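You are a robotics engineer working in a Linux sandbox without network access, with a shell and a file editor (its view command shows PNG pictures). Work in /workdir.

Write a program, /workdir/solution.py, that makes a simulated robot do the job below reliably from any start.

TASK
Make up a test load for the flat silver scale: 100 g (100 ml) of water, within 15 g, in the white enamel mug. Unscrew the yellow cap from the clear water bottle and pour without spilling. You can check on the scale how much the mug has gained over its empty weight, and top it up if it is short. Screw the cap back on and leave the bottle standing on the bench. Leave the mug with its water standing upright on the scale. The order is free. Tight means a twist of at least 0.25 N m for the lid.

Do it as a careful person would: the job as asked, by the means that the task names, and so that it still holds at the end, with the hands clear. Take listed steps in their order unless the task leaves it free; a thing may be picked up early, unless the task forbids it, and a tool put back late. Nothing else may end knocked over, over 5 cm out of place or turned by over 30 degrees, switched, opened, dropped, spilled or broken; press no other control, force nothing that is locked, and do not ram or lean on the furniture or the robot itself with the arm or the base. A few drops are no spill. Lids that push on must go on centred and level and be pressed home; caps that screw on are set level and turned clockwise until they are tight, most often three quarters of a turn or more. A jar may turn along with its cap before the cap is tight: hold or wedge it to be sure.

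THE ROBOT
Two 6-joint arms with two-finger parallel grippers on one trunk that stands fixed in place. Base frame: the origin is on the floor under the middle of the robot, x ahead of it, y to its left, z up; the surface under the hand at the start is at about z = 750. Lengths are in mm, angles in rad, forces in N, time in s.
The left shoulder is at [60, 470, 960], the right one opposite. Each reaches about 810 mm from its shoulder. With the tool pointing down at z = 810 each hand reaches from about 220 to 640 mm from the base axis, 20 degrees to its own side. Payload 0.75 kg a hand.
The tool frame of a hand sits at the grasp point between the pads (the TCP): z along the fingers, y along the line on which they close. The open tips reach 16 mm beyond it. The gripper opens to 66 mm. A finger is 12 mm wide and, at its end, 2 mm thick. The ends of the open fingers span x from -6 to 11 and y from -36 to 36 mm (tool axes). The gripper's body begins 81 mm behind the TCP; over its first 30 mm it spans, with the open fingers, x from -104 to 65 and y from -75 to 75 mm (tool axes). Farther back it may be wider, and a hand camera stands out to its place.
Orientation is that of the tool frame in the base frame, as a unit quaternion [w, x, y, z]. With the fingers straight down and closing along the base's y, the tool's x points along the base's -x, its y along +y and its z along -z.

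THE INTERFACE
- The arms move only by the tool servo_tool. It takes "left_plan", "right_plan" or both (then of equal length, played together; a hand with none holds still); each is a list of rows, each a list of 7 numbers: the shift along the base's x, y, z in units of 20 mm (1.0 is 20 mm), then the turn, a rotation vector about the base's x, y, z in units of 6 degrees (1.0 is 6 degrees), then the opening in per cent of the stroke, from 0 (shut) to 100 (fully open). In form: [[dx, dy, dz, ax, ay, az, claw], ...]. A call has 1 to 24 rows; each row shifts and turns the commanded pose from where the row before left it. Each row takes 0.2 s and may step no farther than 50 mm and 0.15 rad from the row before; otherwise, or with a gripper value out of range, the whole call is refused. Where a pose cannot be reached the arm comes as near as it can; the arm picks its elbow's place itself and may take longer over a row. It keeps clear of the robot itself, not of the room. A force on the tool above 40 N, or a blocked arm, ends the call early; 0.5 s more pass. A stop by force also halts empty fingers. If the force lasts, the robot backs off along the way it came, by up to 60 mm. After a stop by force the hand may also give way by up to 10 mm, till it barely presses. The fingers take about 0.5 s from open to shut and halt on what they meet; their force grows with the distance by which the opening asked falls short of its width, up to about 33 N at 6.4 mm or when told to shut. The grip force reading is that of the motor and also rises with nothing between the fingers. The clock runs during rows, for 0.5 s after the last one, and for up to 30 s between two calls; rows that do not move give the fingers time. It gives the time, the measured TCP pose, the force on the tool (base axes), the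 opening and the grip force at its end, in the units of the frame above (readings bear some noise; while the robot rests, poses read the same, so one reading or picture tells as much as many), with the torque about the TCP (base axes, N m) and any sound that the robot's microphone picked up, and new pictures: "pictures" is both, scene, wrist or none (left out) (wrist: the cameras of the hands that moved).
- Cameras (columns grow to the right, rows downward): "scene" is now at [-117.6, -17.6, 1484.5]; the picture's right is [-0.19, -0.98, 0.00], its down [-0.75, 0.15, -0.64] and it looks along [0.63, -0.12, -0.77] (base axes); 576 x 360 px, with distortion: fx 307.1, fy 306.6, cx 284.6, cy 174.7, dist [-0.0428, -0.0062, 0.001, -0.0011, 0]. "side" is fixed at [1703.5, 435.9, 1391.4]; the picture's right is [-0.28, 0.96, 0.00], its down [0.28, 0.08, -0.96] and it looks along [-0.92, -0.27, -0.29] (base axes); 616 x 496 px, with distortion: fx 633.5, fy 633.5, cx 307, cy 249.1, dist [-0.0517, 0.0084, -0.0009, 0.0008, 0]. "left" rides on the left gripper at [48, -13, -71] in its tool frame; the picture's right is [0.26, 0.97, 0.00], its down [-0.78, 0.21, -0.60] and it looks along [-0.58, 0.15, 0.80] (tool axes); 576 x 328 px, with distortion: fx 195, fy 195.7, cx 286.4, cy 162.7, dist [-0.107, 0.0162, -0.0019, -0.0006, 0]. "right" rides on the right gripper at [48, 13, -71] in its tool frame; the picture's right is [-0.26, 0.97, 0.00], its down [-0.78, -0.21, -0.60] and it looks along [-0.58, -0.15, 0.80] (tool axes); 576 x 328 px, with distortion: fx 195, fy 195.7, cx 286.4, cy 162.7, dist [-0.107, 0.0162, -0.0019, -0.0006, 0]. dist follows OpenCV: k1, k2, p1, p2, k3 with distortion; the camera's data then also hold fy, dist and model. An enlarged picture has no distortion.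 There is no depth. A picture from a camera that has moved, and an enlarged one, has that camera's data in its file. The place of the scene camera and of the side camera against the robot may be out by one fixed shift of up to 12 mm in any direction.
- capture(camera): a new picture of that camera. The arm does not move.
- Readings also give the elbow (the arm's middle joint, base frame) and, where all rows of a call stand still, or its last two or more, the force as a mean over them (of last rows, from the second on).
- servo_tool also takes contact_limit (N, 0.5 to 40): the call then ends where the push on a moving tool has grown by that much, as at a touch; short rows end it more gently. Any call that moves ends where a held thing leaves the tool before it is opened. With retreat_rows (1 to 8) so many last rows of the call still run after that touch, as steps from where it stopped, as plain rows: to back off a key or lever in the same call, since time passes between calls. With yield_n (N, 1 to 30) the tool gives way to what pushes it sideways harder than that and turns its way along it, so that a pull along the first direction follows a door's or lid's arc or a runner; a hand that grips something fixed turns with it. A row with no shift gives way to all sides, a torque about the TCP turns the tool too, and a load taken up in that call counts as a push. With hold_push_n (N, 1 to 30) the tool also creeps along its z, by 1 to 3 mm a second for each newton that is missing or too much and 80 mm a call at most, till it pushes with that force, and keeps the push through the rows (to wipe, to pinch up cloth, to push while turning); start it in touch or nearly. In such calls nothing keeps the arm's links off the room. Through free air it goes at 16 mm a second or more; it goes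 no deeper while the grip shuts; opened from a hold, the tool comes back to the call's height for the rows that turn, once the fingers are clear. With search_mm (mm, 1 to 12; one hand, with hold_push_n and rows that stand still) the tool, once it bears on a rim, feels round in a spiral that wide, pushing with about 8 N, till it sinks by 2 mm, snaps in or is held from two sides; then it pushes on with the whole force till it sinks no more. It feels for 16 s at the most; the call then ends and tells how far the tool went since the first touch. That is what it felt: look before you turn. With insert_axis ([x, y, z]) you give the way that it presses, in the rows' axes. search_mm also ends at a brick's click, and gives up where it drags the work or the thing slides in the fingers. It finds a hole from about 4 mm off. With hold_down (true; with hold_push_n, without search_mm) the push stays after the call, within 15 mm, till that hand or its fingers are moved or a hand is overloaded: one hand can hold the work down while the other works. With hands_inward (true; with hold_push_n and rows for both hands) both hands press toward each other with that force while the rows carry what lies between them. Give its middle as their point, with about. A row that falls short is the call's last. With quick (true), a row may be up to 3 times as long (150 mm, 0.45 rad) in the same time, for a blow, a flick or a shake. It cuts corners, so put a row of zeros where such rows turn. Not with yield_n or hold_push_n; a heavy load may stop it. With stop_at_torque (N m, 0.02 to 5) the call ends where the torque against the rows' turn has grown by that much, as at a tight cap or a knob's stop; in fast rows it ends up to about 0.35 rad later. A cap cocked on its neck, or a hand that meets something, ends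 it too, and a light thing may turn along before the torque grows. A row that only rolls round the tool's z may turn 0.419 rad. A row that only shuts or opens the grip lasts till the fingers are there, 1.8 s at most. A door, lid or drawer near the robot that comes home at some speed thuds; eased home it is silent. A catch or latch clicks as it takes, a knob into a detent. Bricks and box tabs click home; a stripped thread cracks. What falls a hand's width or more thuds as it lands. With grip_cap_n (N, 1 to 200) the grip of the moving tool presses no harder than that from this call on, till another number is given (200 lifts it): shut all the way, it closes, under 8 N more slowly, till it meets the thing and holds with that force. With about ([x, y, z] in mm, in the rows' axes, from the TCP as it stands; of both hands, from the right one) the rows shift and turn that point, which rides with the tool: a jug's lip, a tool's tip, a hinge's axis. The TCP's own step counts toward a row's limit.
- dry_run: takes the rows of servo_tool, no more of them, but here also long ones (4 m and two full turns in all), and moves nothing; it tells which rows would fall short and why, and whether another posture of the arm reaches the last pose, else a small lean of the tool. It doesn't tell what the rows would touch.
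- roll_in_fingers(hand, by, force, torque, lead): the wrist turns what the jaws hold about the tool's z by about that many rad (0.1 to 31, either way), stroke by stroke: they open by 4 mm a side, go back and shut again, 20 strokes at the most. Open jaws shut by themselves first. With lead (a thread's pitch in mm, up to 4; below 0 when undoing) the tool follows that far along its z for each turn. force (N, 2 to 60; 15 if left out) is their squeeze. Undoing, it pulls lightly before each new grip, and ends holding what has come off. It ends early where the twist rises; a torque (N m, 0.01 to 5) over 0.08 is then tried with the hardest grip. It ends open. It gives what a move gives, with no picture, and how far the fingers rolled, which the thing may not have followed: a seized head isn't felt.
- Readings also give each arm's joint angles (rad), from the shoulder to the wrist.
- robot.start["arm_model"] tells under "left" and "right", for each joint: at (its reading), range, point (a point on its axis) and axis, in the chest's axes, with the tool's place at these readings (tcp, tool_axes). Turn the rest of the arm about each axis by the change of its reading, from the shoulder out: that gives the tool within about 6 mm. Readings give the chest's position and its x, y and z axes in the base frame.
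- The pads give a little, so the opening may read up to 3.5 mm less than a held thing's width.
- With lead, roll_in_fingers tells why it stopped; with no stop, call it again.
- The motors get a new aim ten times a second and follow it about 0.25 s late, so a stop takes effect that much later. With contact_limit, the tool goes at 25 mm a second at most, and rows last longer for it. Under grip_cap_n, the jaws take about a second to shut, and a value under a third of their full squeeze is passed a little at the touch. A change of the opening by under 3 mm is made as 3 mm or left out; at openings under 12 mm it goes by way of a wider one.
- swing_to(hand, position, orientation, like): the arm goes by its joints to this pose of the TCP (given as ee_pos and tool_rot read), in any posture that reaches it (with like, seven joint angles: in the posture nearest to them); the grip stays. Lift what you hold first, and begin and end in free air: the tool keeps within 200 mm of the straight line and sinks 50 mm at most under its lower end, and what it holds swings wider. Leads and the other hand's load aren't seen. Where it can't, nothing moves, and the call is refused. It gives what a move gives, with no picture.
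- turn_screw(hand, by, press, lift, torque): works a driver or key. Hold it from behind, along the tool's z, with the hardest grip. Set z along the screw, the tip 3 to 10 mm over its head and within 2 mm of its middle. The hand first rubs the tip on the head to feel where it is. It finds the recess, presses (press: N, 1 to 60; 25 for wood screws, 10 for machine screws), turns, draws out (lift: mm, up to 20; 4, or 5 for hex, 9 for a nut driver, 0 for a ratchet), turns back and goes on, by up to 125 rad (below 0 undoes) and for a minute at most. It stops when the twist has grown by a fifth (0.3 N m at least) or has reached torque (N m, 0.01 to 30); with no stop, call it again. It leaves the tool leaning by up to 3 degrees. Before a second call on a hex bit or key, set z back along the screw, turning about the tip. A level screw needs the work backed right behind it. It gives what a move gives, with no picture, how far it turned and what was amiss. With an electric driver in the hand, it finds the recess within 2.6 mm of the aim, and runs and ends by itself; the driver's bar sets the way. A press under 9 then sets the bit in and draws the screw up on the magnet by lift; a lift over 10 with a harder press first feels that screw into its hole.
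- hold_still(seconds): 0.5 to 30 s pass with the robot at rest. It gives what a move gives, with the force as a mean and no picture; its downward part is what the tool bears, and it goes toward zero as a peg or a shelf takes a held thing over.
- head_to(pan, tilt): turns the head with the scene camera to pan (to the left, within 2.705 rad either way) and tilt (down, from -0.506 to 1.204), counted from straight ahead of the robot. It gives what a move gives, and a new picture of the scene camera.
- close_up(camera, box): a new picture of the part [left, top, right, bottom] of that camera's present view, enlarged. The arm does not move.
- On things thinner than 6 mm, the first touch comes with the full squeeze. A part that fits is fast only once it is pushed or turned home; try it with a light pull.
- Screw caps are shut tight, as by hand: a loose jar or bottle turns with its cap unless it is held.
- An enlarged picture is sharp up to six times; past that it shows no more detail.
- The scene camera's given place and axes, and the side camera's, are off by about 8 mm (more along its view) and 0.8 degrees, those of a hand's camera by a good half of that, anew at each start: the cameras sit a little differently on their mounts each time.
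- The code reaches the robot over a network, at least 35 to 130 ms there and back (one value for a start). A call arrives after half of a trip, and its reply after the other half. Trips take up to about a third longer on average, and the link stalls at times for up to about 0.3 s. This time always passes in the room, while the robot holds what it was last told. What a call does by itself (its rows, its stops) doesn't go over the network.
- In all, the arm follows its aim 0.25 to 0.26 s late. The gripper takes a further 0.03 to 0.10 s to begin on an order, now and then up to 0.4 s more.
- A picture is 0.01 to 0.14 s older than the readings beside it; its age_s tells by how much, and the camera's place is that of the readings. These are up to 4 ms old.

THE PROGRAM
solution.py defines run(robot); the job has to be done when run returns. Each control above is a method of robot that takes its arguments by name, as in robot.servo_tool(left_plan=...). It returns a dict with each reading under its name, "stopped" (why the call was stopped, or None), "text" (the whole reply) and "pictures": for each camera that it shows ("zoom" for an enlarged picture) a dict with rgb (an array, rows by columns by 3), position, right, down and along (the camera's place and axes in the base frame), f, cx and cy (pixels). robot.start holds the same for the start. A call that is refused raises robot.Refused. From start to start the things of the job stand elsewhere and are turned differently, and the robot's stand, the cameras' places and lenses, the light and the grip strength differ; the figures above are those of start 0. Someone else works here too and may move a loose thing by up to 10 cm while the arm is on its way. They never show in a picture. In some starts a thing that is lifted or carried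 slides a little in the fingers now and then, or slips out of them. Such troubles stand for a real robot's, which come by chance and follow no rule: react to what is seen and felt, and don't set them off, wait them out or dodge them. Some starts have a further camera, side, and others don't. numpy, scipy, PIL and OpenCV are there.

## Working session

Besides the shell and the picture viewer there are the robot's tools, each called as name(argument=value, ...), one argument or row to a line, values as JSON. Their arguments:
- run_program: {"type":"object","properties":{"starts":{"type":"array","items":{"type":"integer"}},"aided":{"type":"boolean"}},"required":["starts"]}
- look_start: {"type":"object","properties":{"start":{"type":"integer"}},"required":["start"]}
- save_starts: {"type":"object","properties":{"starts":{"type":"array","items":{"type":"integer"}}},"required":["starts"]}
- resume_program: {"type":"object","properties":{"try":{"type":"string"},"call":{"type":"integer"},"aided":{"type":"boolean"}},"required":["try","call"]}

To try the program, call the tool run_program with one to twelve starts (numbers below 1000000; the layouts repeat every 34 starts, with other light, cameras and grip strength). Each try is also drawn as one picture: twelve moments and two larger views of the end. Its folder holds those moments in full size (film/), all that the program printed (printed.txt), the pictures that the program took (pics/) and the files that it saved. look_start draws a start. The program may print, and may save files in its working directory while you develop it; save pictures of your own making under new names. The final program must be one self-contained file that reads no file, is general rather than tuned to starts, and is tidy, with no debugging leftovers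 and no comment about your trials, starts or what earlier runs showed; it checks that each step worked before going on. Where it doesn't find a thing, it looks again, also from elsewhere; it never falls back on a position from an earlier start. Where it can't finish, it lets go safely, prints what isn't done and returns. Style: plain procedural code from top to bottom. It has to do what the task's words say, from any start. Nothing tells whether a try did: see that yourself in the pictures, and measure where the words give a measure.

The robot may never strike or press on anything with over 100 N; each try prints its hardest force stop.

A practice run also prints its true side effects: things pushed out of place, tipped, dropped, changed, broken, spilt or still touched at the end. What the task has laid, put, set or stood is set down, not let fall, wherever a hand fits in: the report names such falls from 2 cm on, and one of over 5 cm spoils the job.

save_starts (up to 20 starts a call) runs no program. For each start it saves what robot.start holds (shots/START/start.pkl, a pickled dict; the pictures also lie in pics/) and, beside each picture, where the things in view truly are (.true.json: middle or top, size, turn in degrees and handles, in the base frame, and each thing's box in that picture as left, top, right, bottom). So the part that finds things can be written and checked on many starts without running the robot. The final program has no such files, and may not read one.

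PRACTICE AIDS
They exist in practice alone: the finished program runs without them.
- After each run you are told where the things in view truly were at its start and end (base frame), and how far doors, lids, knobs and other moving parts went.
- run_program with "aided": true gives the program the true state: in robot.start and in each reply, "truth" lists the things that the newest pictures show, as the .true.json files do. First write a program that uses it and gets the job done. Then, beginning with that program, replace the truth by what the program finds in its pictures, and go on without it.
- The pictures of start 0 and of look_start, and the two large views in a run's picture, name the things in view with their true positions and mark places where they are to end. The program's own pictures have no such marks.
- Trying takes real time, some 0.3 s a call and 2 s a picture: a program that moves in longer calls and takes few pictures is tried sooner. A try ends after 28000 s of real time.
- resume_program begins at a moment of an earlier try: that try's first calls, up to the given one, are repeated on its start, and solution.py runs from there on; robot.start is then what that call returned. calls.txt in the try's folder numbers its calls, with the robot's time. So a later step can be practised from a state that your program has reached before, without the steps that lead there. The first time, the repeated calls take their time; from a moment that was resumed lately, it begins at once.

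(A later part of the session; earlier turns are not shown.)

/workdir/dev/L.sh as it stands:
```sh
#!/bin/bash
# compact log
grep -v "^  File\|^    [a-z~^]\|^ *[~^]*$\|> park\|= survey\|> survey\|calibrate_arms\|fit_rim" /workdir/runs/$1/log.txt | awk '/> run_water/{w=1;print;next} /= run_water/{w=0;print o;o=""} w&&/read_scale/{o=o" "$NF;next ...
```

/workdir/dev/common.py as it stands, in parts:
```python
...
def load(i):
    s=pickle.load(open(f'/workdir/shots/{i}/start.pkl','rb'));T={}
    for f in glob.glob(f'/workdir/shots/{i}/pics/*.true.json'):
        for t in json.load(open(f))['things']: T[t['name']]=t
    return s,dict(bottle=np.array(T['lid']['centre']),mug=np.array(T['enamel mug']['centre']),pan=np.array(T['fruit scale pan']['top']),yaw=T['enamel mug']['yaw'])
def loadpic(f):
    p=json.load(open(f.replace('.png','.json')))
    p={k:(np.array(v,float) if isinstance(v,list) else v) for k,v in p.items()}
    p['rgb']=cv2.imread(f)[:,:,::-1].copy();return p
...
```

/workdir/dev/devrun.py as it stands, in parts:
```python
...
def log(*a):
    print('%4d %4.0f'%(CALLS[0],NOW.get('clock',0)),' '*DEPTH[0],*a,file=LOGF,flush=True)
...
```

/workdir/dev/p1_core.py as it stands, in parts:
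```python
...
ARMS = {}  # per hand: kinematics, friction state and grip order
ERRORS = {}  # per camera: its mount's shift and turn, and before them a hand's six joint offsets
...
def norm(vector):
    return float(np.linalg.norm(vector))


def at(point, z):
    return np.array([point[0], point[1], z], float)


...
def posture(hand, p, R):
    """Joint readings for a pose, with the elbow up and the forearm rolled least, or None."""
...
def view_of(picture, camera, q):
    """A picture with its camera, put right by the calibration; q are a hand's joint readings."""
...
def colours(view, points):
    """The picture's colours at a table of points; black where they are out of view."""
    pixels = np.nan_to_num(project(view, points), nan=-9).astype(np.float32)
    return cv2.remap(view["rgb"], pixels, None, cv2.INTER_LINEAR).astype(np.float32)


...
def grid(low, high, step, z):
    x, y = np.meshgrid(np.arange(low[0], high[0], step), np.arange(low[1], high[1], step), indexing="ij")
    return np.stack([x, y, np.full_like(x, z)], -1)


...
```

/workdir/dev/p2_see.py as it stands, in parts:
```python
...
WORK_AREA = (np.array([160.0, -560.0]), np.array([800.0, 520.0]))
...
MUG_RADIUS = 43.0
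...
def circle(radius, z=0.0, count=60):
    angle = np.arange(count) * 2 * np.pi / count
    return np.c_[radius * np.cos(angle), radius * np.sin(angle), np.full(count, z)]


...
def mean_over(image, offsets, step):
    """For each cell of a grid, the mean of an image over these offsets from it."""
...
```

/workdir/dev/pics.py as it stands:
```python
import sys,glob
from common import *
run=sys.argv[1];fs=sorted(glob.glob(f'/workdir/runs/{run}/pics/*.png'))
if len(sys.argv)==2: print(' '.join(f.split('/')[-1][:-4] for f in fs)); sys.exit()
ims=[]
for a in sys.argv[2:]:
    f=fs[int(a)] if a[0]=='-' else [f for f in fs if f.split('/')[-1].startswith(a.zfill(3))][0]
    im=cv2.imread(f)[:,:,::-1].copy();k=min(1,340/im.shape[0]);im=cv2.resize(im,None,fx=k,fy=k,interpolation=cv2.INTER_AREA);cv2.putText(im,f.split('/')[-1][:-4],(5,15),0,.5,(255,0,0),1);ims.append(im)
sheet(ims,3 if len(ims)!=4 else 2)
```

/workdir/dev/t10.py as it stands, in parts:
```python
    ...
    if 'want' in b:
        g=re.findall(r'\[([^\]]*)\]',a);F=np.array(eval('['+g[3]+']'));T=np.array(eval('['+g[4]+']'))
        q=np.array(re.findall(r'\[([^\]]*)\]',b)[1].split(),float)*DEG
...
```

```bash
cd /workdir/dev; ./L.sh 021_start4 190
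```

```text
 0 0 TRUTH bottle [475 -374 856] y91 t0 | mug [284 -148 790] y168 t0 | lid [475 -374 960] y91 t0
 4 4 TRUTH scale [380 69 759] y-90 t0
 37 52 cal True (np.float64(0.1667311115114657), array([616, 755, 755, 489, 614, 600, 948, 488, 731, 732, 412, 695, 736, 1039, 590])) [-0.2 0.2 -0.3 -0.9 1.7 0.6 1.9 -1.2 -8. -0.1 0.2 -0. ] 
 37 52 = find_cap .. -> ([476. -368. 960.] 3.01) 
 37 52 = find_scale .. -> ([380. 72. 768.] 0.00 4.22) 
 37 52 = find_mug ([299.5 -150.5 828. ] 1.44) 
 37 52 = find_mug ([317.5 -131. 846. ] 0.81) 
 37 52 = find_handle .. [299.5 -150.5 828. ] -> 2.97 
 37 52 > arrange 
 37 52 = plan_mug (left right) [414.3 79.6 846. ] -> (33.65 right ([329.6 -178.3 821. ] [tilt45]) ([447.3 55.3 839. ] [tilt45])) 
 37 52 > move_mug right ([329.6 -178.3 821. ] [tilt45]) ([447.3 55.3 839. ] [tilt45])
 42 88 = spot_mug right -> [1.2 6.9 0. ] 
 44 90 ! spot_mug Stuck the mug is not where it was
 44 90 ! move_mug Stuck the mug is not where it was
 44 90 ! arrange Stuck the mug is not where it was
 44 90 > clear_hands 
 45 91 = release right 46 -> None @[313. -192.4 849.2] w47.0 F[-4. -7. 6.] T0.07
 50 98 = release left 66 -> None @[312.1 407.6 1063.2] w66.0 F[2. -0. 0.] T0.03
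 85 146 = find_cap .. -> ([480. -372. 960.] 2.92) 
 85 146 = find_scale .. -> ([380. 72. 768.] 0.00 4.27) 
 85 146 = find_mug ([299.5 -150.5 828. ] 1.35) 
 85 146 = find_mug ([317.5 -131. 846. ] 0.82) 
 85 146 = find_handle .. [299.5 -150.5 828. ] -> 2.97 
 85 146 > arrange 
 85 146 = plan_mug (left right) [414.3 79.6 846. ] -> (33.65 right ([329.6 -178.3 821. ] [tilt45]) ([447.3 55.3 839. ] [tilt45])) 
 85 146 > move_mug right ([329.6 -178.3 821. ] [tilt45]) ([447.3 55.3 839. ] [tilt45])
 90 167 = spot_mug right -> [0.8 6.7 0. ] 
 92 169 = spot_mug right -> [2. 2.5 0. ] 
 94 172 = take_hold right mug 1 10 -> None @[332.9 -167. 820.2] w7.7 F[-6. -8. 5.] T0.18
 95 172 TRUTH mug [285 -146 790] y167 t0
 105 185 = set_down right [447.3 55.3 839. ] [tilt45] -> None @[447.9 56.5 841.7] w7.0 F[-5. -7. 9.] T0.18
 106 185 TRUTH mug [401 72 809] y174 t3
 107 186 = release right 36 -> None @[446.9 56.1 836.2] w36.0 F[-9. -12. 5.] T0.03
 108 186 TRUTH mug [403 71 808] y175 t0
 110 188 TRUTH mug [400 68 808] y174 t0
 110 188 = spot_mug right -> [2.1 -5.7 0. ] 
 111 192 = plan_stand -> [335. -135. 960.] 
 111 192 > move_bottle [335. -135. 960.]
 111 192 = plan_bottle [335. -135. 960.] -> (40.00 0.00) 
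 111 192 > take_cap 0.00 0
 115 197 = fit_yellow right [480. -370.8 960. ] 0.67 [0. 1.2 0. ]
 117 198 = fit_yellow right [480.2 -370.9 960. ] 0.50 [0.2 -0.1 0. ]
 122 204 = take_hold right cap 26 35 -> None @[481.8 -370.6 964.2] w30.0 F[-5. -0. -1.] T-0.04
 132 216 = set_down right [335. -135. 964.] [tilt0] -> None @[336.5 -135.6 965.5] w30.0 F[5. 6. 18.] T0.09
 133 216 TRUTH bottle [331 -139 857] y128 t1 | lid [332 -138 960] y128 t1
 134 218 = release right 56 -> None @[336. -137.7 958. ] w55.9 F[2. 2. 6.] T0.01
 135 218 TRUTH lid [331 -140 960] y128 t0
 137 220 = fit_yellow right [333.7 -137.7 960. ] 1.00 [-1.3 -2.7 0. ]
 138 222 > hold_bottle 
 145 233 = fit_yellow left [331.2 -137.5 960. ] 0.56 [-2.5 0.1 0. ]
 148 235 = fit_yellow left [331.9 -137.8 960. ] 0.50 [0.3 0.7 0. ]
 155 242 reach left [330.1 -133.8 850. ] calls 6 miss [-0.4 -0.7 0.7] F [5. -9. -12.]
 156 243 = take_hold left bottle 50 64 -> None @[329.7 -134.7 852. ] w58.6 F[5. -11. -7.] T-0.09
 157 243 > unscrew 
 157 243 > take_cap 0 2.76
 162 251 = fit_yellow right [332.5 -141. 960. ] 0.98 [0.3 -2.7 0. ]
 164 252 = fit_yellow right [332.7 -140.5 960. ] 1.00 [0.3 0.5 0. ]
 169 257 reach right [332.7 -140.5 964. ] calls 5 miss [0.1 1.1 -0.8] F [6. 7. -1.]
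 170 258 = take_hold right cap 26 35 -> None @[333.4 -138.8 964.1] w30.0 F[3. 2. -1.] T0.05
 173 267 = twist -5.52 -> None @[334.1 -139.3 971.2] w30.0 F[11. 12. 6.] T0.01
 175 270 > pour 
 175 270 = plan_pour -> -0.61 
 182 287 > fill_mug -0.61
 184 291 TRUTH bottle [480 162 982] y160 t1 | lid [218 -99 1062] y-52 t46
 185 291 = find_mug ([415.9 68.9 846. ] 0.51) [416.4 73.9 846. ]
 187 293 TRUTH lid [216 -99 953] y-52 t46
 187 293 = read_scale -> 140 
 189 294 = read_scale -> 140 
 189 294 = weigh -> 140 
 190 297 > run_water -0.61 30 140 240
 140 140 140 140 140 140 140 140 140 140 140 140 140 140 140 140 140 140 140 140 140 140 140 140 141 151 164 176 183 190 200 207 213 219 226 231 234 234 236
 269 336 = run_water -> 83.74 
 269 336 bottle in hand [-6.3 0.5 8.1]
 270 336 TRUTH bottle [484 168 880] y150 t74
 270 336 = read_scale -> 236 
 272 338 = read_scale -> 238 
 274 340 = read_scale -> 238 
 274 340 = weigh -> 238 
 284 362 = set_down left [329.7 -134.7 852. ] [tilt90] -> None @[330.3 -135.9 856.9] w58.6 F[-7. 15. 10.] T0.05
 285 362 TRUTH bottle [332 -141 857] y129 t1 | lid [316 -400 1061] y-114 t3
 286 363 = release left 66 -> None @[330.4 -136.2 856.3] w66.0 F[-5. 13. 7.] T-0.07
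 287 363 TRUTH bottle [333 -143 856] y129 t0
 287 363 > screw_on 
 289 370 > spot_ring [tilt0]
 293 372 TRUTH lid [299 -156 996] y78 t2
 293 372 = fit_ring .. [332.7 -140.5 950. ] -> ([335. -142.9 950. ] 0.69) 
 296 375 = take_hold left bottle 50 64 -> None @[334.2 -138.5 850.2] w58.6 F[-7. 14. 10.] T-0.09
 297 375 > spot_ring [tilt0]
 299 376 TRUTH bottle [335 -143 857] y129 t0 | lid [300 -159 996] y77 t2
 299 376 = fit_ring .. [335. -142.9 950. ] -> ([337.1 -142. 950. ] 0.60) 
 300 376 = fit_yellow right [304.8 -158.5 1000.3] 0.88 [1. 0. 3.6]
 307 383 reach right [336.1 -142.1 979.8] calls 6 miss [0.1 -0.1 0.3] F [4. 4. -7.]
 311 388 = seat_cap [tilt0] -> False @[337.7 -141.4 972. ] w30.0 F[7. 9. 30.] T-0.01
 314 392 > spot_ring [tilt0]
 317 394 TRUTH lid [302 -158 998] y78 t5
 317 394 = fit_ring .. [337.1 -142. 950. ] -> ([336.5 -143.6 950. ] 0.56) 
 318 394 = fit_yellow right [305.5 -157.5 1000.5] 0.81 [-0.1 -0.7 3.4]
 327 403 = seat_cap [tilt0] -> True @[338.5 -142. 967.2] w29.8 F[1. 0. 13.] T0.02
 329 410 = twist 4.36 -> None @[337.5 -143. 963.3] w29.8 F[-3. -6. 12.] T0.21
 330 411 = twist 0.10 -> None @[338. -143.4 963.3] w29.8 F[-1. -3. 13.] T0.34
 331 412 = twist 0.10 -> None @[338. -143.4 963.3] w29.8 F[-1. -3. 14.] T0.46
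 332 413 = twist 0.10 -> None @[337.7 -143.1 963.3] w29.8 F[-0. -4. 13.] T0.57
 332 413 = tighten -> (4.65 True) @[337.7 -143.1 963.3] w29.8 F[-0. -4. 13.] T0.57
 333 414 = release right 56 -> None @[336.5 -142.9 954.1] w55.7 F[2. 1. 6.] T0.02
 334 414 TRUTH lid [335 -144 960] y173 t0
 336 416 = fit_yellow right [338.8 -143.4 960. ] 1.00 [2.3 0.2 0. ]
 336 416 > clear_hands 
 337 417 = release right 66 -> None @[335.9 -141.1 1003. ] w65.8 F[6. 6. -3.] T0.02
 342 424 = release left 66 -> None @[334.9 -139.4 849.6] w66.0 F[0. -2. 2.] T0.08
 346 432 > check 
 348 434 = fit_yellow right [338.1 -141.2 960. ] 1.00 [-0.7 2.2 0. ]
 351 439 = read_scale -> 238 
 353 441 = read_scale -> 238 
 353 441 = weigh -> 238 
 354 444 = check -> 98 
```

```bash
cd /workdir/dev; python3 pics.py 021_start10; grep -n "fit_rim" /workdir/runs/021_start10/log.txt /workdir/runs/021_start4/log.txt /workdir/runs/021_start22/log.txt /workdir/runs/021_start3/log.txt /workdir/runs/021_start11/log.txt /workdir/runs/021_start17/log.txt| sed 's/  */ /g' | cut -c14-170; cat common.py; cat /workdir/runs/021_start10/calls.txt | sed -n 145,153p | cut -c1-200
```

```text
000_left 000_right 000_scene 005_left 007_left 011_left 013_left 017_left 019_left 022_left 025_right 028_right 031_right 034_right 038_right 040_right 043_right 045_scene 051_zoom 054_zoom 062_scene 077_scene 079_scene 081_zoom 087_right 092_right 097_scene 112_scene 114_scene 116_right 118_scene 124_scene 127_left 129_left 131_left 134_left 137_left 140_left 142_left 145_right 147_right 150_right 152_right 155_right 158_right 160_right 162_scene 170_left 173_left 175_scene 178_scene 183_left 185_left 188_left 190_left 193_left 195_left 198_left 201_right 203_right 205_right 207_right 211_right 213_right 215_scene 220_left 222_left 224_scene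 227_scene 232_left 234_left 237_left 240_left 243_left 245_left 247_left 250_right 253_right 256_right 258_right 261_right 263_right 266_right 268_scene
/021_start10/log.txt:35: 73 123 = fit_rim .. [ 629.5 -134. 828. ] -> ([ 630. -134.7 828. ] 0.82) 
/021_start10/log.txt:37: 78 126 = fit_rim .. [ 630. -133.2 828. ] -> ([ 629.7 -134.6 828. ] 0.75) 
/021_start10/log.txt:46: 99 147 = fit_rim .. [338.5 -70. 828. ] -> ([341.9 -69.7 828. ] 0.00) 
/021_start10/log.txt:67: 148 223 = fit_rim .. [343. -81.5 828. ] -> ([345.1 -78.8 828. ] 0.85) 
/021_start10/log.txt:69: 151 225 = fit_rim .. [346.6 -77.3 828. ] -> ([345. -79.5 828. ] 0.00) 
/021_start10/log.txt:90: 194 295 = fit_rim .. [343. -77. 828.] -> ([345.1 -78. 828. ] 0.83) 
/021_start10/log.txt:92: 196 297 = fit_rim .. [346.6 -78. 828. ] -> ([345.3 -79.5 828. ] 0.00) 
/021_start4/log.txt:20: 42 88 = fit_rim .. [ 299.5 -141.5 828. ] -> ([ 300.7 -143.6 828. ] 0.68) 
/021_start4/log.txt:22: 44 90 = fit_rim .. [ 302.2 -145.1 828. ] -> ([ 301.9 -142.7 828. ] 0.00) 
/021_start4/log.txt:43: 90 167 = fit_rim .. [ 299.5 -141.5 828. ] -> ([ 300.3 -143.8 828. ] 0.68) 
/021_start4/log.txt:45: 92 169 = fit_rim .. [ 307.8 -133.3 828. ] -> ([ 302.3 -141.3 828. ] 0.44) 
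/021_start4/log.txt:54: 110 188 = fit_rim .. [414.3 75.1 846. ] -> ([416.4 73.9 846. ] 0.81) 
/021_start22/log.txt:20: 41 88 = fit_rim .. [506.5 152.5 828. ] -> ([506.7 151.7 828. ] 0.79) 
/021_start3/log.txt:20: 41 88 = fit_rim .. [509.5 43. 828. ] -> ([509.5 42.4 828. ] 0.88) 
/021_start3/log.txt:22: 46 92 = fit_rim .. [509.5 42.4 828. ] -> ([509.8 42.2 828. ] 0.74) 
/021_start3/log.txt:30: 66 111 = fit_rim .. [606.5 199.9 846. ] -> ([607.3 200.3 846. ] 0.88) 
/021_start11/log.txt:33: 72 124 = fit_rim .. [598. -74. 828.] -> ([598.6 -73.7 828. ] 1.00) 
/021_start11/log.txt:35: 75 126 = fit_rim .. [598.6 -73.7 828. ] -> ([598.2 -74. 828. ] 0.76) 
/021_start11/log.txt:44: 94 147 = fit_rim .. [343. 0.5 828. ] -> ([343. -0.1 828. ] 0.90) 
/021_start11/log.txt:49: 100 158 = fit_rim .. [346. -6.1 828. ] -> ([346.5 -6.7 828. ] 0.75) 
/021_start11/log.txt:51: 102 159 = fit_rim .. [346.5 -6.7 828. ] -> ([346.3 -7. 828. ] 0.69) 
/021_start11/log.txt:58: 123 182 = fit_rim .. [495. 203. 846.] -> ([495.2 203.2 846. ] 0.71) 
/021_start17/log.txt:36: 75 124 = fit_rim .. [589. -57.5 828. ] -> ([589.4 -58.3 828. ] 0.92) 
/021_start17/log.txt:38: 78 127 = fit_rim .. [590.9 -56.8 828. ] -> ([591.9 -57.5 828. ] 0.58) 
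/021_start17/log.txt:46: 98 148 = fit_rim .. [332.5 -2.5 828. ] -> ([333.4 -1.9 828. ] 0.74) 
/021_start17/log.txt:51: 105 160 = fit_rim .. [333.4 -1.9 828. ] -> ([333.5 -1.6 828. ] 0.74) 
/021_start17/log.txt:53: 108 162 = fit_rim .. [333.5 -1.6 828. ] -> ([334. -1.4 828. ] 0.61) 
/021_start17/log.txt:59: 126 181 = fit_rim .. [530.5 202. 846. ] -> ([531.3 201.3 846. ] 0.64) 
import pickle,json,glob,numpy as np,cv2
from scipy.spatial.transform import Rotation as Ro
np.set_printoptions(precision=1,suppress=True,linewidth=200)
def load(i):
    s=pickle.load(open(f'/workdir/shots/{i}/start.pkl','rb'));T={}
    for f in glob.glob(f'/workdir/shots/{i}/pics/*.true.json'):
        for t in json.load(open(f))['things']: T[t['name']]=t
    return s,dict(bottle=np.array(T['lid']['centre']),mug=np.array(T['enamel mug']['centre']),pan=np.array(T['fruit scale pan']['top']),yaw=T['enamel mug']['yaw'])
def loadpic(f):
    p=json.load(open(f.replace('.png','.json')))
    p={k:(np.array(v,float) if isinstance(v,list) else v) for k,v in p.items()}
    p['rgb']=cv2.imread(f)[:,:,::-1].copy();return p
def proj(p,X):
    d=np.asarray(X,float)-p['position'];z=d@p['along'];z=np.where(z>1,z,np.nan)
    x=d@p['right']/z;y=d@p['down']/z;r=x*x+y*y
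    k=p.get('dist',np.zeros(5));g=1+k[0]*r+k[1]*r*r
    g=np.where(r<(5 if k[1]>0 else 2.2),g,np.nan)
    return np.stack([p['f']*(x*g+2*k[2]*x*y+k[3]*(r+2*x*x))+p['cx'],p.get('fy',p['f'])*(y*g+k[2]*(r+2*y*y)+2*k[3]*x*y)+p['cy']],-1)
def ortho(p,z,x0,x1,y0,y1,st):
    X,Y=np.meshgrid(np.arange(x1,x0,-st),np.arange(y1,y0,-st),indexing='ij')
    uv=np.nan_to_num(proj(p,np.stack([X,Y,X*0+z],-1)),nan=-9).astype(np.float32)
    return cv2.remap(p['rgb'],uv,None,cv2.INTER_LINEAR)
def sheet(ims,n,f='/workdir/dev/sheet.png'):
    H=max(i.shape[0] for i in ims);W=max(i.shape[1] for i in ims)
    ims=[np.pad(i if i.ndim==3 else np.dstack([i]*3),((0,H-i.shape[0]),(0,W-i.shape[1]),(0,0))) for i in ims]
    while len(ims)%n: ims.append(ims[0]*0)
    cv2.imwrite(f,np.vstack([np.hstack(ims[k:k+n]) for k in range(0,len(ims),n)])[:,:,::-1])
145 221.0 s servo_tool
146 221.8 s servo_tool
147 222.7 s servo_tool
148 222.8 s capture
149 224.0 s servo_tool
150 224.7 s servo_tool
151 224.8 s capture
152 225.9 s servo_tool
153 226.0 s capture
```

```bash
cd /workdir/dev; python3 pics.py 021_start10 116 170 173 092; python3 pics.py 021_start22 | cut -c1-600; cat t25.py | head -30
```

```text
000_left 000_right 000_scene 000_side 005_left 007_left 011_left 013_left 017_left 019_left 022_left 025_right 028_right 031_right 034_right 038_right 040_right 043_right 045_scene 050_left 053_scene 056_scene 059_left 062_left 064_left 067_left 071_left 073_left 076_left 079_right 081_right 084_right 086_right 090_right 092_right 094_right 097_scene 100_left 102_left 104_left 106_left 110_left 112_left 115_right 118_right 120_right 122_right 126_right 128_right 130_right 132_scene 135_left 137_left 140_left 142_left 146_left 148_left 150_left 153_right 156_right 159_right 161_right 165_right 
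from common import *
import time,sys
for f in ('p1_core.py','p2_see.py','p3_plan.py'): exec(open(f).read())
ims=[]
for f,cap in (('020_start10',(613,-248)),('020_start4',(480,-371)),('020_start18',(372,-132)),('020_start3',(692,-212)),('020_start26',(360,-118))):
    K=pickle.load(open(sorted(glob.glob(f'../runs/{f}/views*.pkl'))[0],'rb'));ARMS.update(K['ARMS']);ERRORS.update(K['ERRORS']);V=K['views'];cap=at(cap,960);row=[]
    for v in V:
        uv=project(v,cap)
        if np.isnan(uv).any() or (uv<0).any() or (uv>v['rgb'].shape[1::-1]).any(): continue
        k=v['focal'][0]/((cap-v['place'])@v['axes'][:,2]);r=int(45*k)
        im=cv2.resize(cv2.getRectSubPix(v['rgb'],(2*r,2*r),tuple(map(float,uv))),(130,130),interpolation=cv2.INTER_CUBIC)
        c=im[62:68,62:68].mean((0,1))
        if c.max()<50: continue
        m=is_yellow(im.astype(float));p,sh=fit_yellow(v,cap,CAP_SHAPE,LEVEL)
        im2=(im*(0.3+0.7*m[...,None])).astype(np.uint8)
        cv2.putText(im2,'%s %.2f w%.2f'%(v['camera'][0],sh,warmth(c)),(2,12),0,.4,(255,255,255),1);cv2.putText(im2,'%d %d %d'%tuple(c),(2,125),0,.4,(255,255,255),1)
        row.append(np.vstack([im,im2]))
    ims+= (row+[np.zeros((260,130,3),np.uint8)]*11)[:11]
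sheet(ims,11)
```

View /workdir/dev/sheet.png

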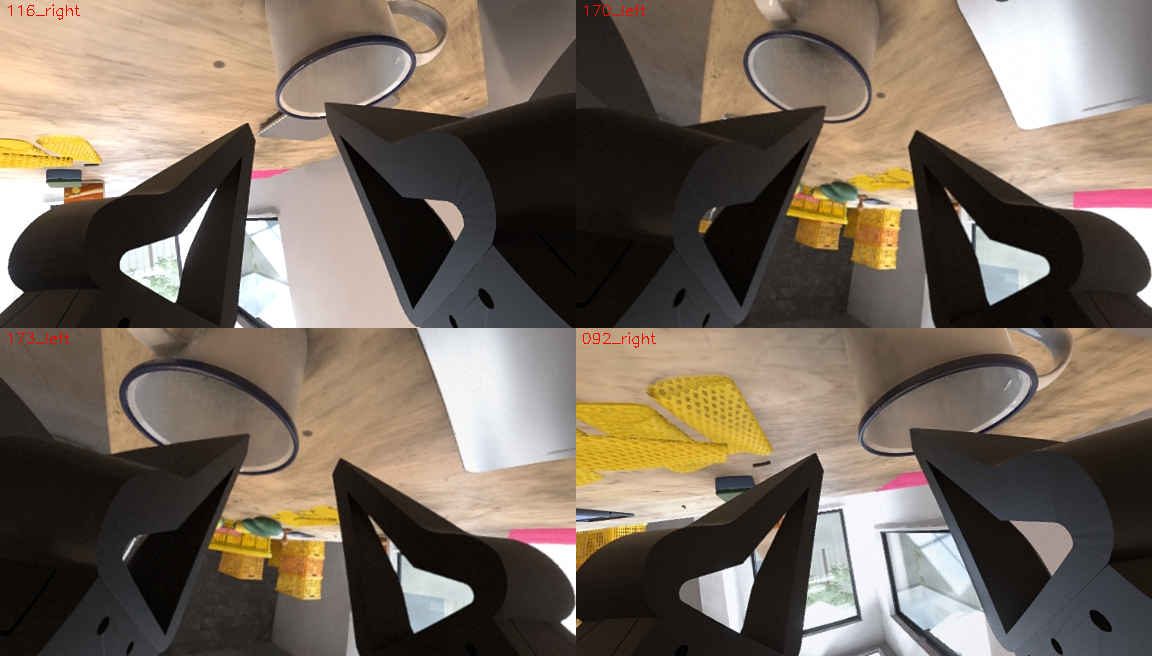

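```bash
cd /workdir/dev; cat > lib.py <<'E'
from common import *
import time,sys,os
for f in ('p1_core.py','p2_see.py','p3_plan.py','p4_task.py'): exec(open('/workdir/dev/'+f).read())
def use(run):
    K=pickle.load(open(sorted(glob.glob(f'/workdir/runs/{run}/views*.pkl'))[0],'rb'));ARMS.update(K['ARMS']);ERRORS.update(K['ERRORS']);return K
def view_at(run,n,near):
    f=glob.glob(f'/workdir/runs/{run}/pics/{n:03d}_*.png')[0];p=loadpic(f);hand=f.split('_')[-1][:-4]
    if hand=='zoom': hand=near
    if hand=='scene': return view_of(p,'scene',None)
    first=ARMS[hand]['first picture']
    A0=np.array([first[k] for k in('right','down','along')]).T;A=np.array([p[k] for k in('right','down','along')]).T
    R=Ro.from_matrix(A@A0.T@ARMS[hand]['tool']).as_matrix();pp=p['position']-R@ARMS[hand]['tool'].T@(first['position']-ARMS[hand]['tcp'])
    e=ERRORS[hand].copy();ERRORS[hand]=e*0;q=posture(hand,pp,R);ERRORS[hand]=e
    return view_of(p,hand,q)
E
cat > t30.py <<'E'
from lib import *
import re
ims=[]
for run in sorted(os.listdir('../runs')):
    if run[:3] not in('020','021'): continue
    use(run)
    L=[l for l in open(f'../runs/{run}/log.txt') if 'fit_rim' in l]
    fs=sorted(glob.glob(f'../runs/{run}/pics/*.png'))
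    calls=[l.split() for l in open(f'../runs/{run}/calls.txt')]
    for l in L:
        g=np.array(re.findall(r'\[([^\]]*)\]',l)[0].split(),float);sh=l.split()[-1]
        # find picture whose rim fit reproduces
        best=None
        for f in fs:
            if f.endswith(('left.png','right.png')):
                j=json.load(open(f.replace('.png','.json')))
                if norm(np.array(j['position'])-g)<175:
                    v=view_at(run,int(os.path.basename(f)[:3]),None) 
                    if v['q'] is None: continue
                    ims.append((run,os.path.basename(f),v,g,dict(ERRORS)))
seen=set();out=[]
for r in ims:
    if r[:2] not in seen: seen.add(r[:2]);out.append(r)
pickle.dump(out,open('rimviews.pkl','wb'));print(len(out))
for run,n,v,g,E in out:
    p=g
    ways=circle(1,count=72)
    for span in (12,6):
        radii = MUG_RADIUS + np.arange(-span, span, 0.25)
        grey = cv2.GaussianBlur(colours(v, p + ways[:, None] * radii[:, None]).mean(2), (11, 1), 3)
        clear = (np.minimum(grey[:, 0], grey[:, -1]) > 1.3 * grey.min(1)) & (grey.min(1) > 3)
        spots = (p + ways * radii[grey.argmin(1), None])[clear, :2]
        if len(spots)<20: break
        fit = least_squares(lambda x: np.linalg.norm(spots - x[:2], axis=1) - x[2], [*p[:2], MUG_RADIUS],loss="cauchy");p=at(fit.x,p[2])
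    else:
        h=v['place'][2]-g[2]
        print(run,n,'cam',(v['place']-g),'fit',fit.x,(abs(fit.fun)<1.5).sum(),'dz %.1f'%(h*(1-43/fit.x[2])))
E
python3 t30.py
```

```text
44
020_start0 050_left.png cam [-93.5  69.6 102.6] fit [330.7 -26.4  42.8] 63 dz -0.5
020_start0 055_left.png cam [-87.4  54.9  62.4] fit [330.5 -26.1  42.6] 55 dz -0.7
020_start0 079_left.png cam [-110.2   21.1   93. ] fit [395.7 251.1  43.6] 54 dz 1.3
020_start18 050_left.png cam [-65.2  33.7 138.5] fit [348.7 132.2  43.2] 46 dz 0.7
020_start18 101_left.png cam [-70.6   8.5 139.8] fit [348.6 131.9  43.2] 41 dz 0.5
020_start18 105_left.png cam [-73.6  10.1  99.1] fit [349.  132.2  43.3] 40 dz 0.7
020_start18 128_left.png cam [-69.4  -8.7 131.3] fit [347.8 299.3  43.4] 39 dz 1.1
020_start26 050_left.png cam [-87.7  70.  106.5] fit [571.7 218.5  43.2] 54 dz 0.5
020_start26 054_left.png cam [-73.1  63.2  73.9] fit [571.6 218.6  43. ] 56 dz 0.1
020_start26 077_left.png cam [-100.2   40.4   98.6] fit [450.3 378.4  43.6] 53 dz 1.3
020_start3 050_left.png cam [-35.4  71.4  88.1] fit [417.9  30.9  42.9] 46 dz -0.2
020_start3 104_left.png cam [-75.5 123.1  69.8] fit [418.3  32.   43.6] 69 dz 0.9
020_start4 054_left.png cam [-37.4 144.7  72. ] fit [ 300.6 -151.3   44.2] 70 dz 2.0
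020_start4 057_left.png cam [-24.4 118.1  41.9] fit [ 300.8 -152.1   44.5] 55 dz 1.4
020_start4 084_left.png cam [-84.1 107.7  64.1] fit [426.2  89.   44.8] 50 dz 2.6
021_start10 087_right.png cam [-105.4  -88.6   65.8] fit [ 630.  -134.5   44.4] 59 dz 2.1
021_start10 092_right.png cam [-78.3 -75.4  43.7] fit [ 629.8 -134.4   44.4] 54 dz 1.4
021_start10 116_right.png cam [ -55.8 -116.    63.5] fit [342.8 -70.3  45.7] 54 dz 3.8
021_start10 170_left.png cam [-33.5 110.6  89.4] fit [345.2 -78.8  45. ] 61 dz 3.9
021_start10 173_left.png cam [-20.5  89.7  55.4] fit [344.9 -79.6  45.7] 57 dz 3.3
021_start10 220_left.png cam [-33.  110.6  87.3] fit [345.  -78.2  44.8] 60 dz 3.5
021_start10 222_left.png cam [-21.2  91.5  53.7] fit [345.3 -79.8  45.7] 56 dz 3.2
021_start11 085_right.png cam [ -94.4 -104.1   65.9] fit [598.5 -73.8  42.7] 72 dz -0.5
021_start11 088_right.png cam [-71.2 -89.5  36.3] fit [598.2 -74.3  41.9] 55 dz -1.0
021_start11 110_right.png cam [ -48.8 -122.9   56.6] fit [343.3  -0.3  43.7] 65 dz 0.9
021_start11 117_left.png cam [-17.4  85.3 117.2] fit [346.6  -6.7  43.4] 54 dz 1.1
021_start11 119_left.png cam [-8.1 69.3 79.8] fit [346.5  -7.1  43.5] 50 dz 0.8
021_start11 141_left.png cam [-55.   63.9 103.8] fit [495.3 203.2  42.6] 51 dz -1.0
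021_start17 088_right.png cam [-153.7  -54.3   72.4] fit [589.1 -58.4  44.2] 66 dz 1.9
021_start17 092_right.png cam [-130.6  -35.8   42.4] fit [591.4 -57.7  44.3] 43 dz 1.2
021_start17 114_right.png cam [-111.   -93.8   59.6] fit [332.7  -1.9  43.7] 53 dz 0.9
021_start17 122_left.png cam [-81.8  53.  111.3] fit [333.4  -1.6  43.1] 53 dz 0.1
021_start17 125_left.png cam [-77.1  44.4  73.4] fit [334.   -1.4  43.2] 44 dz 0.3
021_start17 144_left.png cam [-94.3   2.6 100.7] fit [531.1 201.3  43.5] 46 dz 1.1
021_start22 050_left.png cam [-89.9  15.9  82.8] fit [506.7 151.8  43.6] 57 dz 1.0
021_start3 050_left.png cam [-91.5 114.3  68.9] fit [509.5  42.3  44.5] 63 dz 2.4
021_start3 056_left.png cam [-64.8  95.9  42.2] fit [509.8  42.1  44.4] 50 dz 1.3
021_start3 079_left.png cam [-112.5   76.4   62.2] fit [607.3 200.3  44.6] 63 dz 2.2
021_start4 051_right.png cam [ -71.8 -125.5   63.3] fit [ 300.9 -143.6   45.1] 49 dz 3.0
021_start4 054_right.png cam [ -51.1 -100.5   34.8] fit [ 302.3 -142.    45.3] 25 dz 1.8
021_start4 108_right.png cam [ -70.4 -126.9   63.6] fit [ 300.4 -143.9   45.1] 49 dz 2.9
021_start4 110_right.png cam [-49.9 -99.9  34.4] fit [ 302.1 -142.4   45.6] 29 dz 1.9
```

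```bash
cd /workdir/dev; cat > t31.py <<'E'
from lib import *
def per_view(views,z,area=WORK_AREA):
    points = grid(area[0] - 60, area[1] + 60, 1.5, z)
    rim = circle(MUG_RADIUS - 0.5, count=180);S=[]
    for view in views:
        grey = np.log(colours(view, points).mean(2) + 10)
        closed = cv2.morphologyEx(grey, cv2.MORPH_CLOSE, cv2.getStructuringElement(cv2.MORPH_ELLIPSE, (9, 9)))
        line = np.clip((closed - grey) / 0.4, 0, 1) * (closed > np.log(60))
        beside = np.maximum(mean_over(line, rim * 0.8, 1.5), mean_over(line, rim * 1.2, 1.5))
        S.append(np.maximum(mean_over(line, rim, 1.5) - beside, 0))
    return points,np.array(S)
np.set_printoptions(precision=2)
for f in sorted(glob.glob('../runs/02*/views*.pkl')):
    K=pickle.load(open(f,'rb'));ARMS.update(K['ARMS']);ERRORS.update(K['ERRORS']);V=K['views']
    P,S=per_view(V,828);s=np.sqrt((S**2).sum(0));c=np.unravel_index(s.argmax(),s.shape)
    far=np.linalg.norm(P-P[c],axis=2)>110
    s2=s*far;c2=np.unravel_index(s2.argmax(),s.shape)
    print(f[8:],P[c],'%.2f false %.2f'%(s[c],s2[c2]),P[c2][:2],(S[:,c[0],c[1]]*10).round().astype(int))
E
python3 t31.py;  python3 pics.py 021_start22 059 062 064 067 071 073 076 090 097
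```

```text
020_start0/views0037.pkl [331. -26. 828.] 1.79 false 0.29 [ 407.5 -165.5] [9 0 0 2 5 6 1 5 1 0 7 6 3 4 6]
020_start10/views0038.pkl [ 629.5 -135.5  828. ] 1.92 false 0.22 [ 694.  -231.5] [1 0 7 0 5 5 3 6 8 7 3 0 6 6 4]
020_start10/views0071.pkl [ 629.5 -135.5  828. ] 1.97 false 0.20 [ 661. -266.] [2 4 7 1 4 4 3 7 7 8 0 2 8 5 5]
020_start10/views0102.pkl [ 629.5 -135.5  828. ] 1.79 false 0.22 [ 664. -260.] [3 4 6 0 4 3 3 7 7 6 0 3 8 4]
020_start18/views0037.pkl [293.5 110.5 828. ] 1.06 false 0.35 [ 382. -134.] [5 2 0 3 2 0 1 3 0 0 0 4 5 0 4]
020_start18/views0080.pkl [349.  131.5 828. ] 1.06 false 0.35 [ 382. -134.] [4 1 0 3 4 0 2 2 0 0 0 4 5 0 4]
020_start18/views0382.pkl [355.  314.5 828. ] 0.51 false 0.32 [343.  -75.5] [0 0 0 1 0 0 0 0 0 0 0 0 0 5]
020_start26/views0037.pkl [574. 217. 828.] 1.86 false 0.26 [ 844. -272.] [8 8 8 5 0 3 6 0 2 4 0 3 4 4 5]
020_start3/views0037.pkl [508.  43. 828.] 2.16 false 0.31 [ 698.5 -210.5] [0 8 7 3 8 8 6 0 3 4 6 6 6 3 7]
020_start3/views0080.pkl [418.  31. 828.] 1.68 false 0.31 [ 697.  -210.5] [0 0 2 6 6 8 6 2 1 0 3 5 5 2 7]
020_start3/views0123.pkl [418.  31. 828.] 1.57 false 0.31 [ 698.5 -210.5] [0 0 3 6 6 7 0 0 0 3 5 6 7]
020_start4/views0037.pkl [ 299.5 -149.   828. ] 1.37 false 0.25 [ 802.  -234.5] [0 0 0 0 4 5 1 5 4 0 5 5 0 3 7]
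020_start4/views0122.pkl [397.   74.5 828. ] 0.36 false 0.24 [104.5 442. ] [0 0 0 0 0 0 0 0 0 0 0 0 0 0 4]
021_start10/views0037.pkl [ 629.5 -135.5  828. ] 1.91 false 0.24 [ 694. -230.] [1 1 7 0 5 5 4 6 7 8 3 0 6 6 4]
021_start10/views0141.pkl [344.5 -77.  828. ] 1.22 false 0.18 [ 340. -392.] [3 4 0 0 5 3 2 4 0 0 4 5 3 3 3]
021_start10/views0190.pkl [344.5 -77.  828. ] 1.12 false 0.22 [ 338.5 -393.5] [4 0 0 0 4 3 0 2 0 0 5 5 5 3]
021_start10/views0239.pkl [344.5 -77.  828. ] 1.24 false 0.22 [ 338.5 -392. ] [3 0 0 0 5 4 0 4 0 0 5 5 1 5 3]
021_start11/views0037.pkl [599.5 -72.5 828. ] 2.64 false 0.33 [ 332.5 -179. ] [4 9 9 4 9 8 6 4 9 7 0 7 9 6 6]
021_start17/views0037.pkl [587.5 -59.  828. ] 2.08 false 0.27 [ 455.5 -200. ] [1 7 6 6 6 5 3 0 6 6 0 5 8 5 7]
021_start22/views0037.pkl [556. 133. 828.] 1.01 false 0.24 [511.  -18.5] [2 5 2 0 2 5 2 0 1 3 3 3 2 2 2]
021_start22/views0080.pkl [506.5 151.  828. ] 0.76 false 0.22 [511.  -18.5] [0 4 3 0 2 4 2 0 1 1 0 0 3 2 1]
021_start22/views0111.pkl [505. 151. 828.] 0.78 false 0.23 [511.  -18.5] [0 4 2 2 4 4 0 1 0 0 0 2 1 2]
021_start22/views0146.pkl [506.5 151.  828. ] 0.74 false 0.23 [511.  -18.5] [0 3 3 0 2 4 2 0 0 0 0 0 3 2 1]
021_start3/views0037.pkl [508.  43. 828.] 2.00 false 0.31 [ 698.5 -209. ] [0 8 6 3 7 8 5 0 3 5 6 5 5 3 5]
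021_start4/views0037.pkl [ 299.5 -150.5  828. ] 1.44 false 0.23 [104.5 442. ] [0 0 0 0 6 6 1 4 4 0 6 4 0 2 7]
021_start4/views0085.pkl [ 299.5 -150.5  828. ] 1.35 false 0.23 [103.  440.5] [1 0 0 0 6 5 0 5 3 0 5 3 0 1 7]
```

View /workdir/dev/sheet.png

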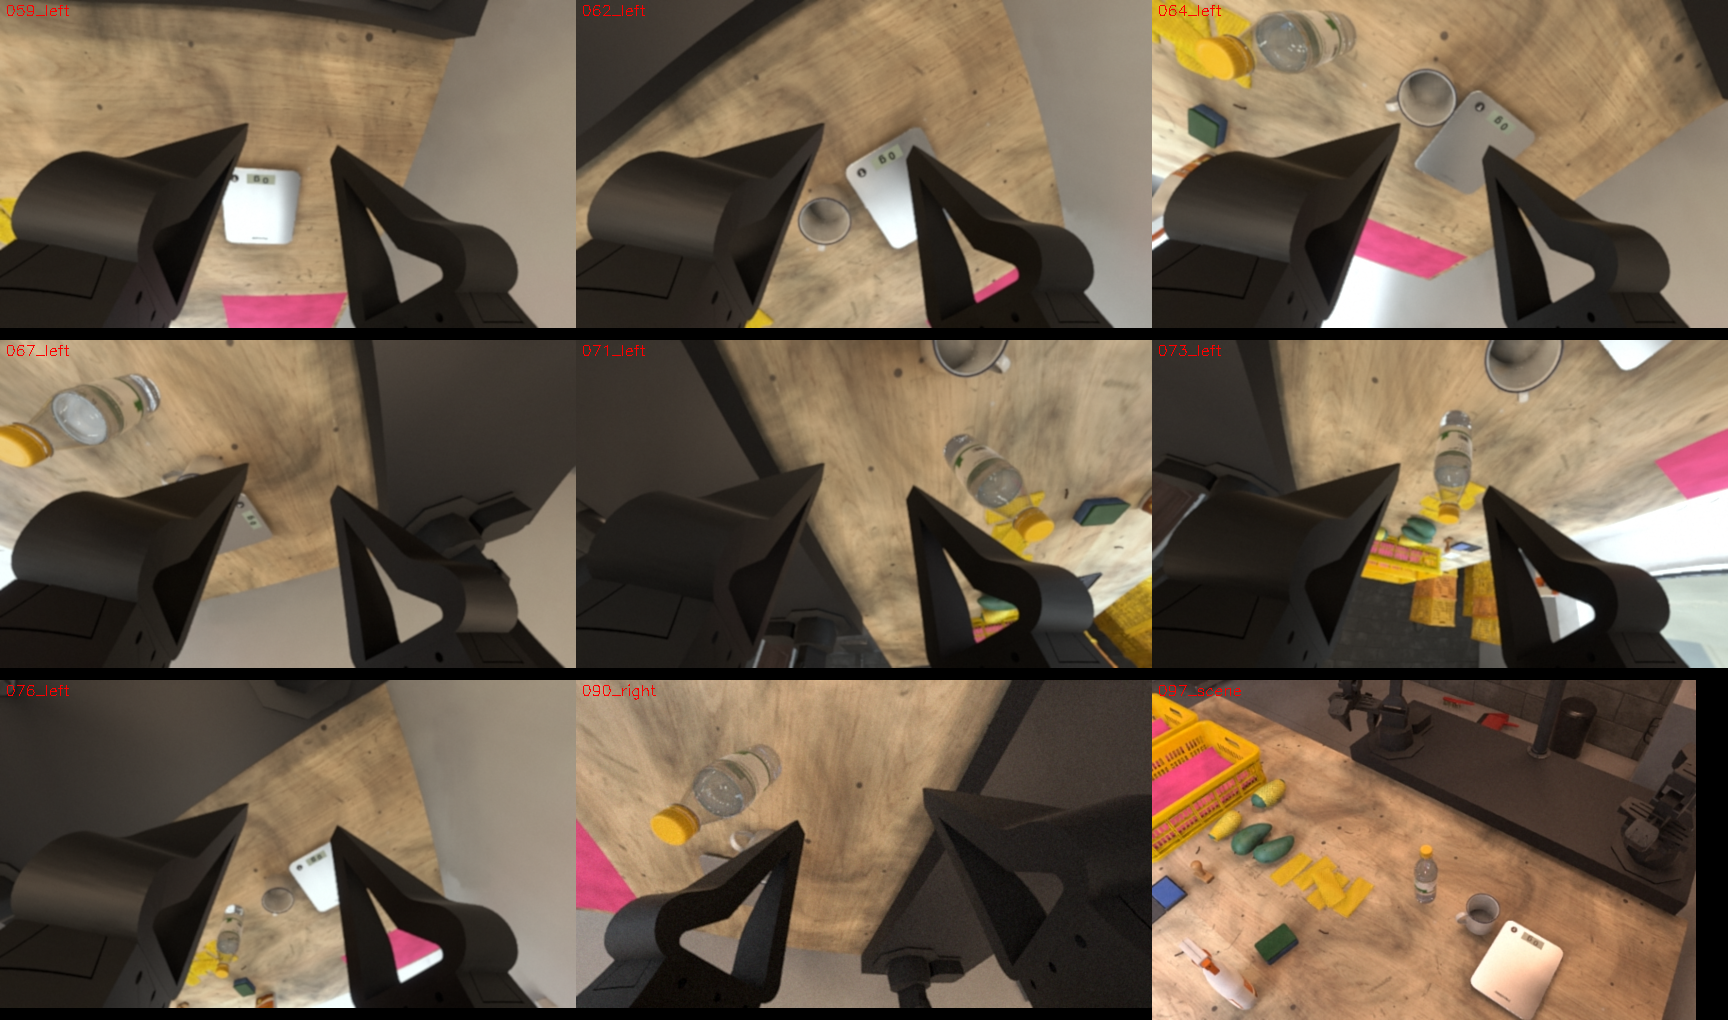

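```bash
cd /workdir/dev; for s in 3 4 11 17; do grep "fit_yellow left\|seat_cap\|tighten\|bottle in hand\|= run_water\|= weigh" ../runs/021_start$s/log.txt | sed 's/  */ /g' | cut -c1-130; ./L.sh 021_start$s | grep "^ 1[34][0-9] 1[34][0-9] 1[34][0-9] 1" | sed 's/\(140 \)*//'; echo; done; python3 pics.py 021_start4 | tr ' ' '\n' | sed -n 38,56p | tr '\n' ' '
```

```text
 112 167 = fit_yellow left [320.3 -88.2 960. ] 0.48 [-11.8 -12.3 0. ]
 114 168 = fit_yellow left [320.1 -88.6 960. ] 0.60 [ 2. -9.1 0. ]
 151 225 = weigh -> 140 
 233 263 = run_water -> 83.63 
 233 263 bottle in hand [-7.5 -1.5 5.5]
 236 265 = weigh -> 241 
 279 319 = seat_cap [tilt0] -> False @[319.8 -94.1 971.4] w30.6 F[ 6. 7. 26.] T0.01
 306 342 = seat_cap [tilt0] -> True @[322.2 -96.5 966.3] w30.3 F[ 7. 11. 24.] T0.01
 312 352 = tighten -> (4.75 True) @[321.9 -98.5 960.4] w29.4 F[-1. -3. 14.] T0.65
 333 379 = weigh -> 241 
 140 140 140 140 140 140 140 140 140 140 140 140 140 140 140 140 140 140 140 140 140 140 140 140 140 148 165 173 181 184 193 204 210 216 222 226 230 233 235 238

 145 233 = fit_yellow left [ 331.2 -137.5 960. ] 0.56 [-2.5 0.1 0. ]
 148 235 = fit_yellow left [ 331.9 -137.8 960. ] 0.50 [0.3 0.7 0. ]
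 189 294 = weigh -> 140 
 269 336 = run_water -> 83.74 
 269 336 bottle in hand [-6.3 0.5 8.1]
 274 340 = weigh -> 238 
 311 388 = seat_cap [tilt0] -> False @[ 337.7 -141.4 972. ] w30.0 F[ 7. 9. 30.] T-0.01
 327 403 = seat_cap [tilt0] -> True @[ 338.5 -142. 967.2] w29.8 F[ 1. 0. 13.] T0.02
 332 413 = tighten -> (4.65 True) @[ 337.7 -143.1 963.3] w29.8 F[-0. -4. 13.] T0.57
 353 441 = weigh -> 238 
 140 140 140 140 140 140 140 140 140 140 140 140 140 140 140 140 140 140 140 140 140 140 140 140 141 151 164 176 183 190 200 207 213 219 226 231 234 234 236

 160 228 = fit_yellow left [318.9 -93.7 960. ] 0.56 [-0.8 -3.8 0. ]
 163 230 = fit_yellow left [319. -93.8 960. ] 0.54 [ 0.9 -3.6 0. ]
 200 289 = weigh -> 140 
 278 332 = run_water -> 83.56 
 278 332 bottle in hand [-6.3 3. 13.2]
 283 336 = weigh -> 238 
 324 392 = seat_cap [tilt0] -> False @[320.6 -93.8 966.7] w30.0 F[ 3. 4. 24.] T0.03
 345 412 = seat_cap [tilt0] -> True @[320.3 -94.8 966.7] w30.0 F[ 5. 7. 23.] T0.02
 350 423 = tighten -> (4.65 True) @[321.4 -96.3 963.3] w30.0 F[ 5. 2. 19.] T0.56
 371 452 = weigh -> 238 
 140 140 140 140 140 140 140 140 140 140 140 140 140 140 140 140 140 140 140 140 140 140 140 140 142 153 162 172 178 185 193 203 209 216 221 227 231 235

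 161 224 = fit_yellow left [318.1 -91.1 960. ] 0.60 [ 1.8 -1.2 0. ]
 164 226 = fit_yellow left [318.6 -91.2 960. ] 0.58 [ 0.9 -1.5 0. ]
 203 284 = weigh -> 140 
 283 326 = run_water -> 83.38 
 283 326 bottle in hand [-7.7 -2.5 5.9]
 286 328 = weigh -> 239 
 326 381 = seat_cap [tilt0] -> False @[310.6 -91.9 969.6] w30.4 F[ 8. 12. 29.] T0.03
 341 395 = seat_cap [tilt0] -> True @[310.5 -92.9 965. ] w30.2 F[ 9. 13. 13.] T-0.01
 347 406 = tighten -> (4.73 True) @[309.7 -94.1 961.1] w30.2 F[4. 4. 8.] T0.59
 369 435 = weigh -> 239 
 140 140 140 140 140 140 140 140 140 140 140 140 140 140 140 140 140 140 140 140 140 140 140 140 143 152 163 171 176 185 195 203 211 217 223 228 230 233 236

102_scene 108_right 110_right 114_scene 126_scene 128_scene 130_right 136_zoom 138_zoom 144_scene 155_scene 157_scene 159_zoom 168_zoom 171_zoom 181_scene 186_zoom 188_zoom 196_scene 
```

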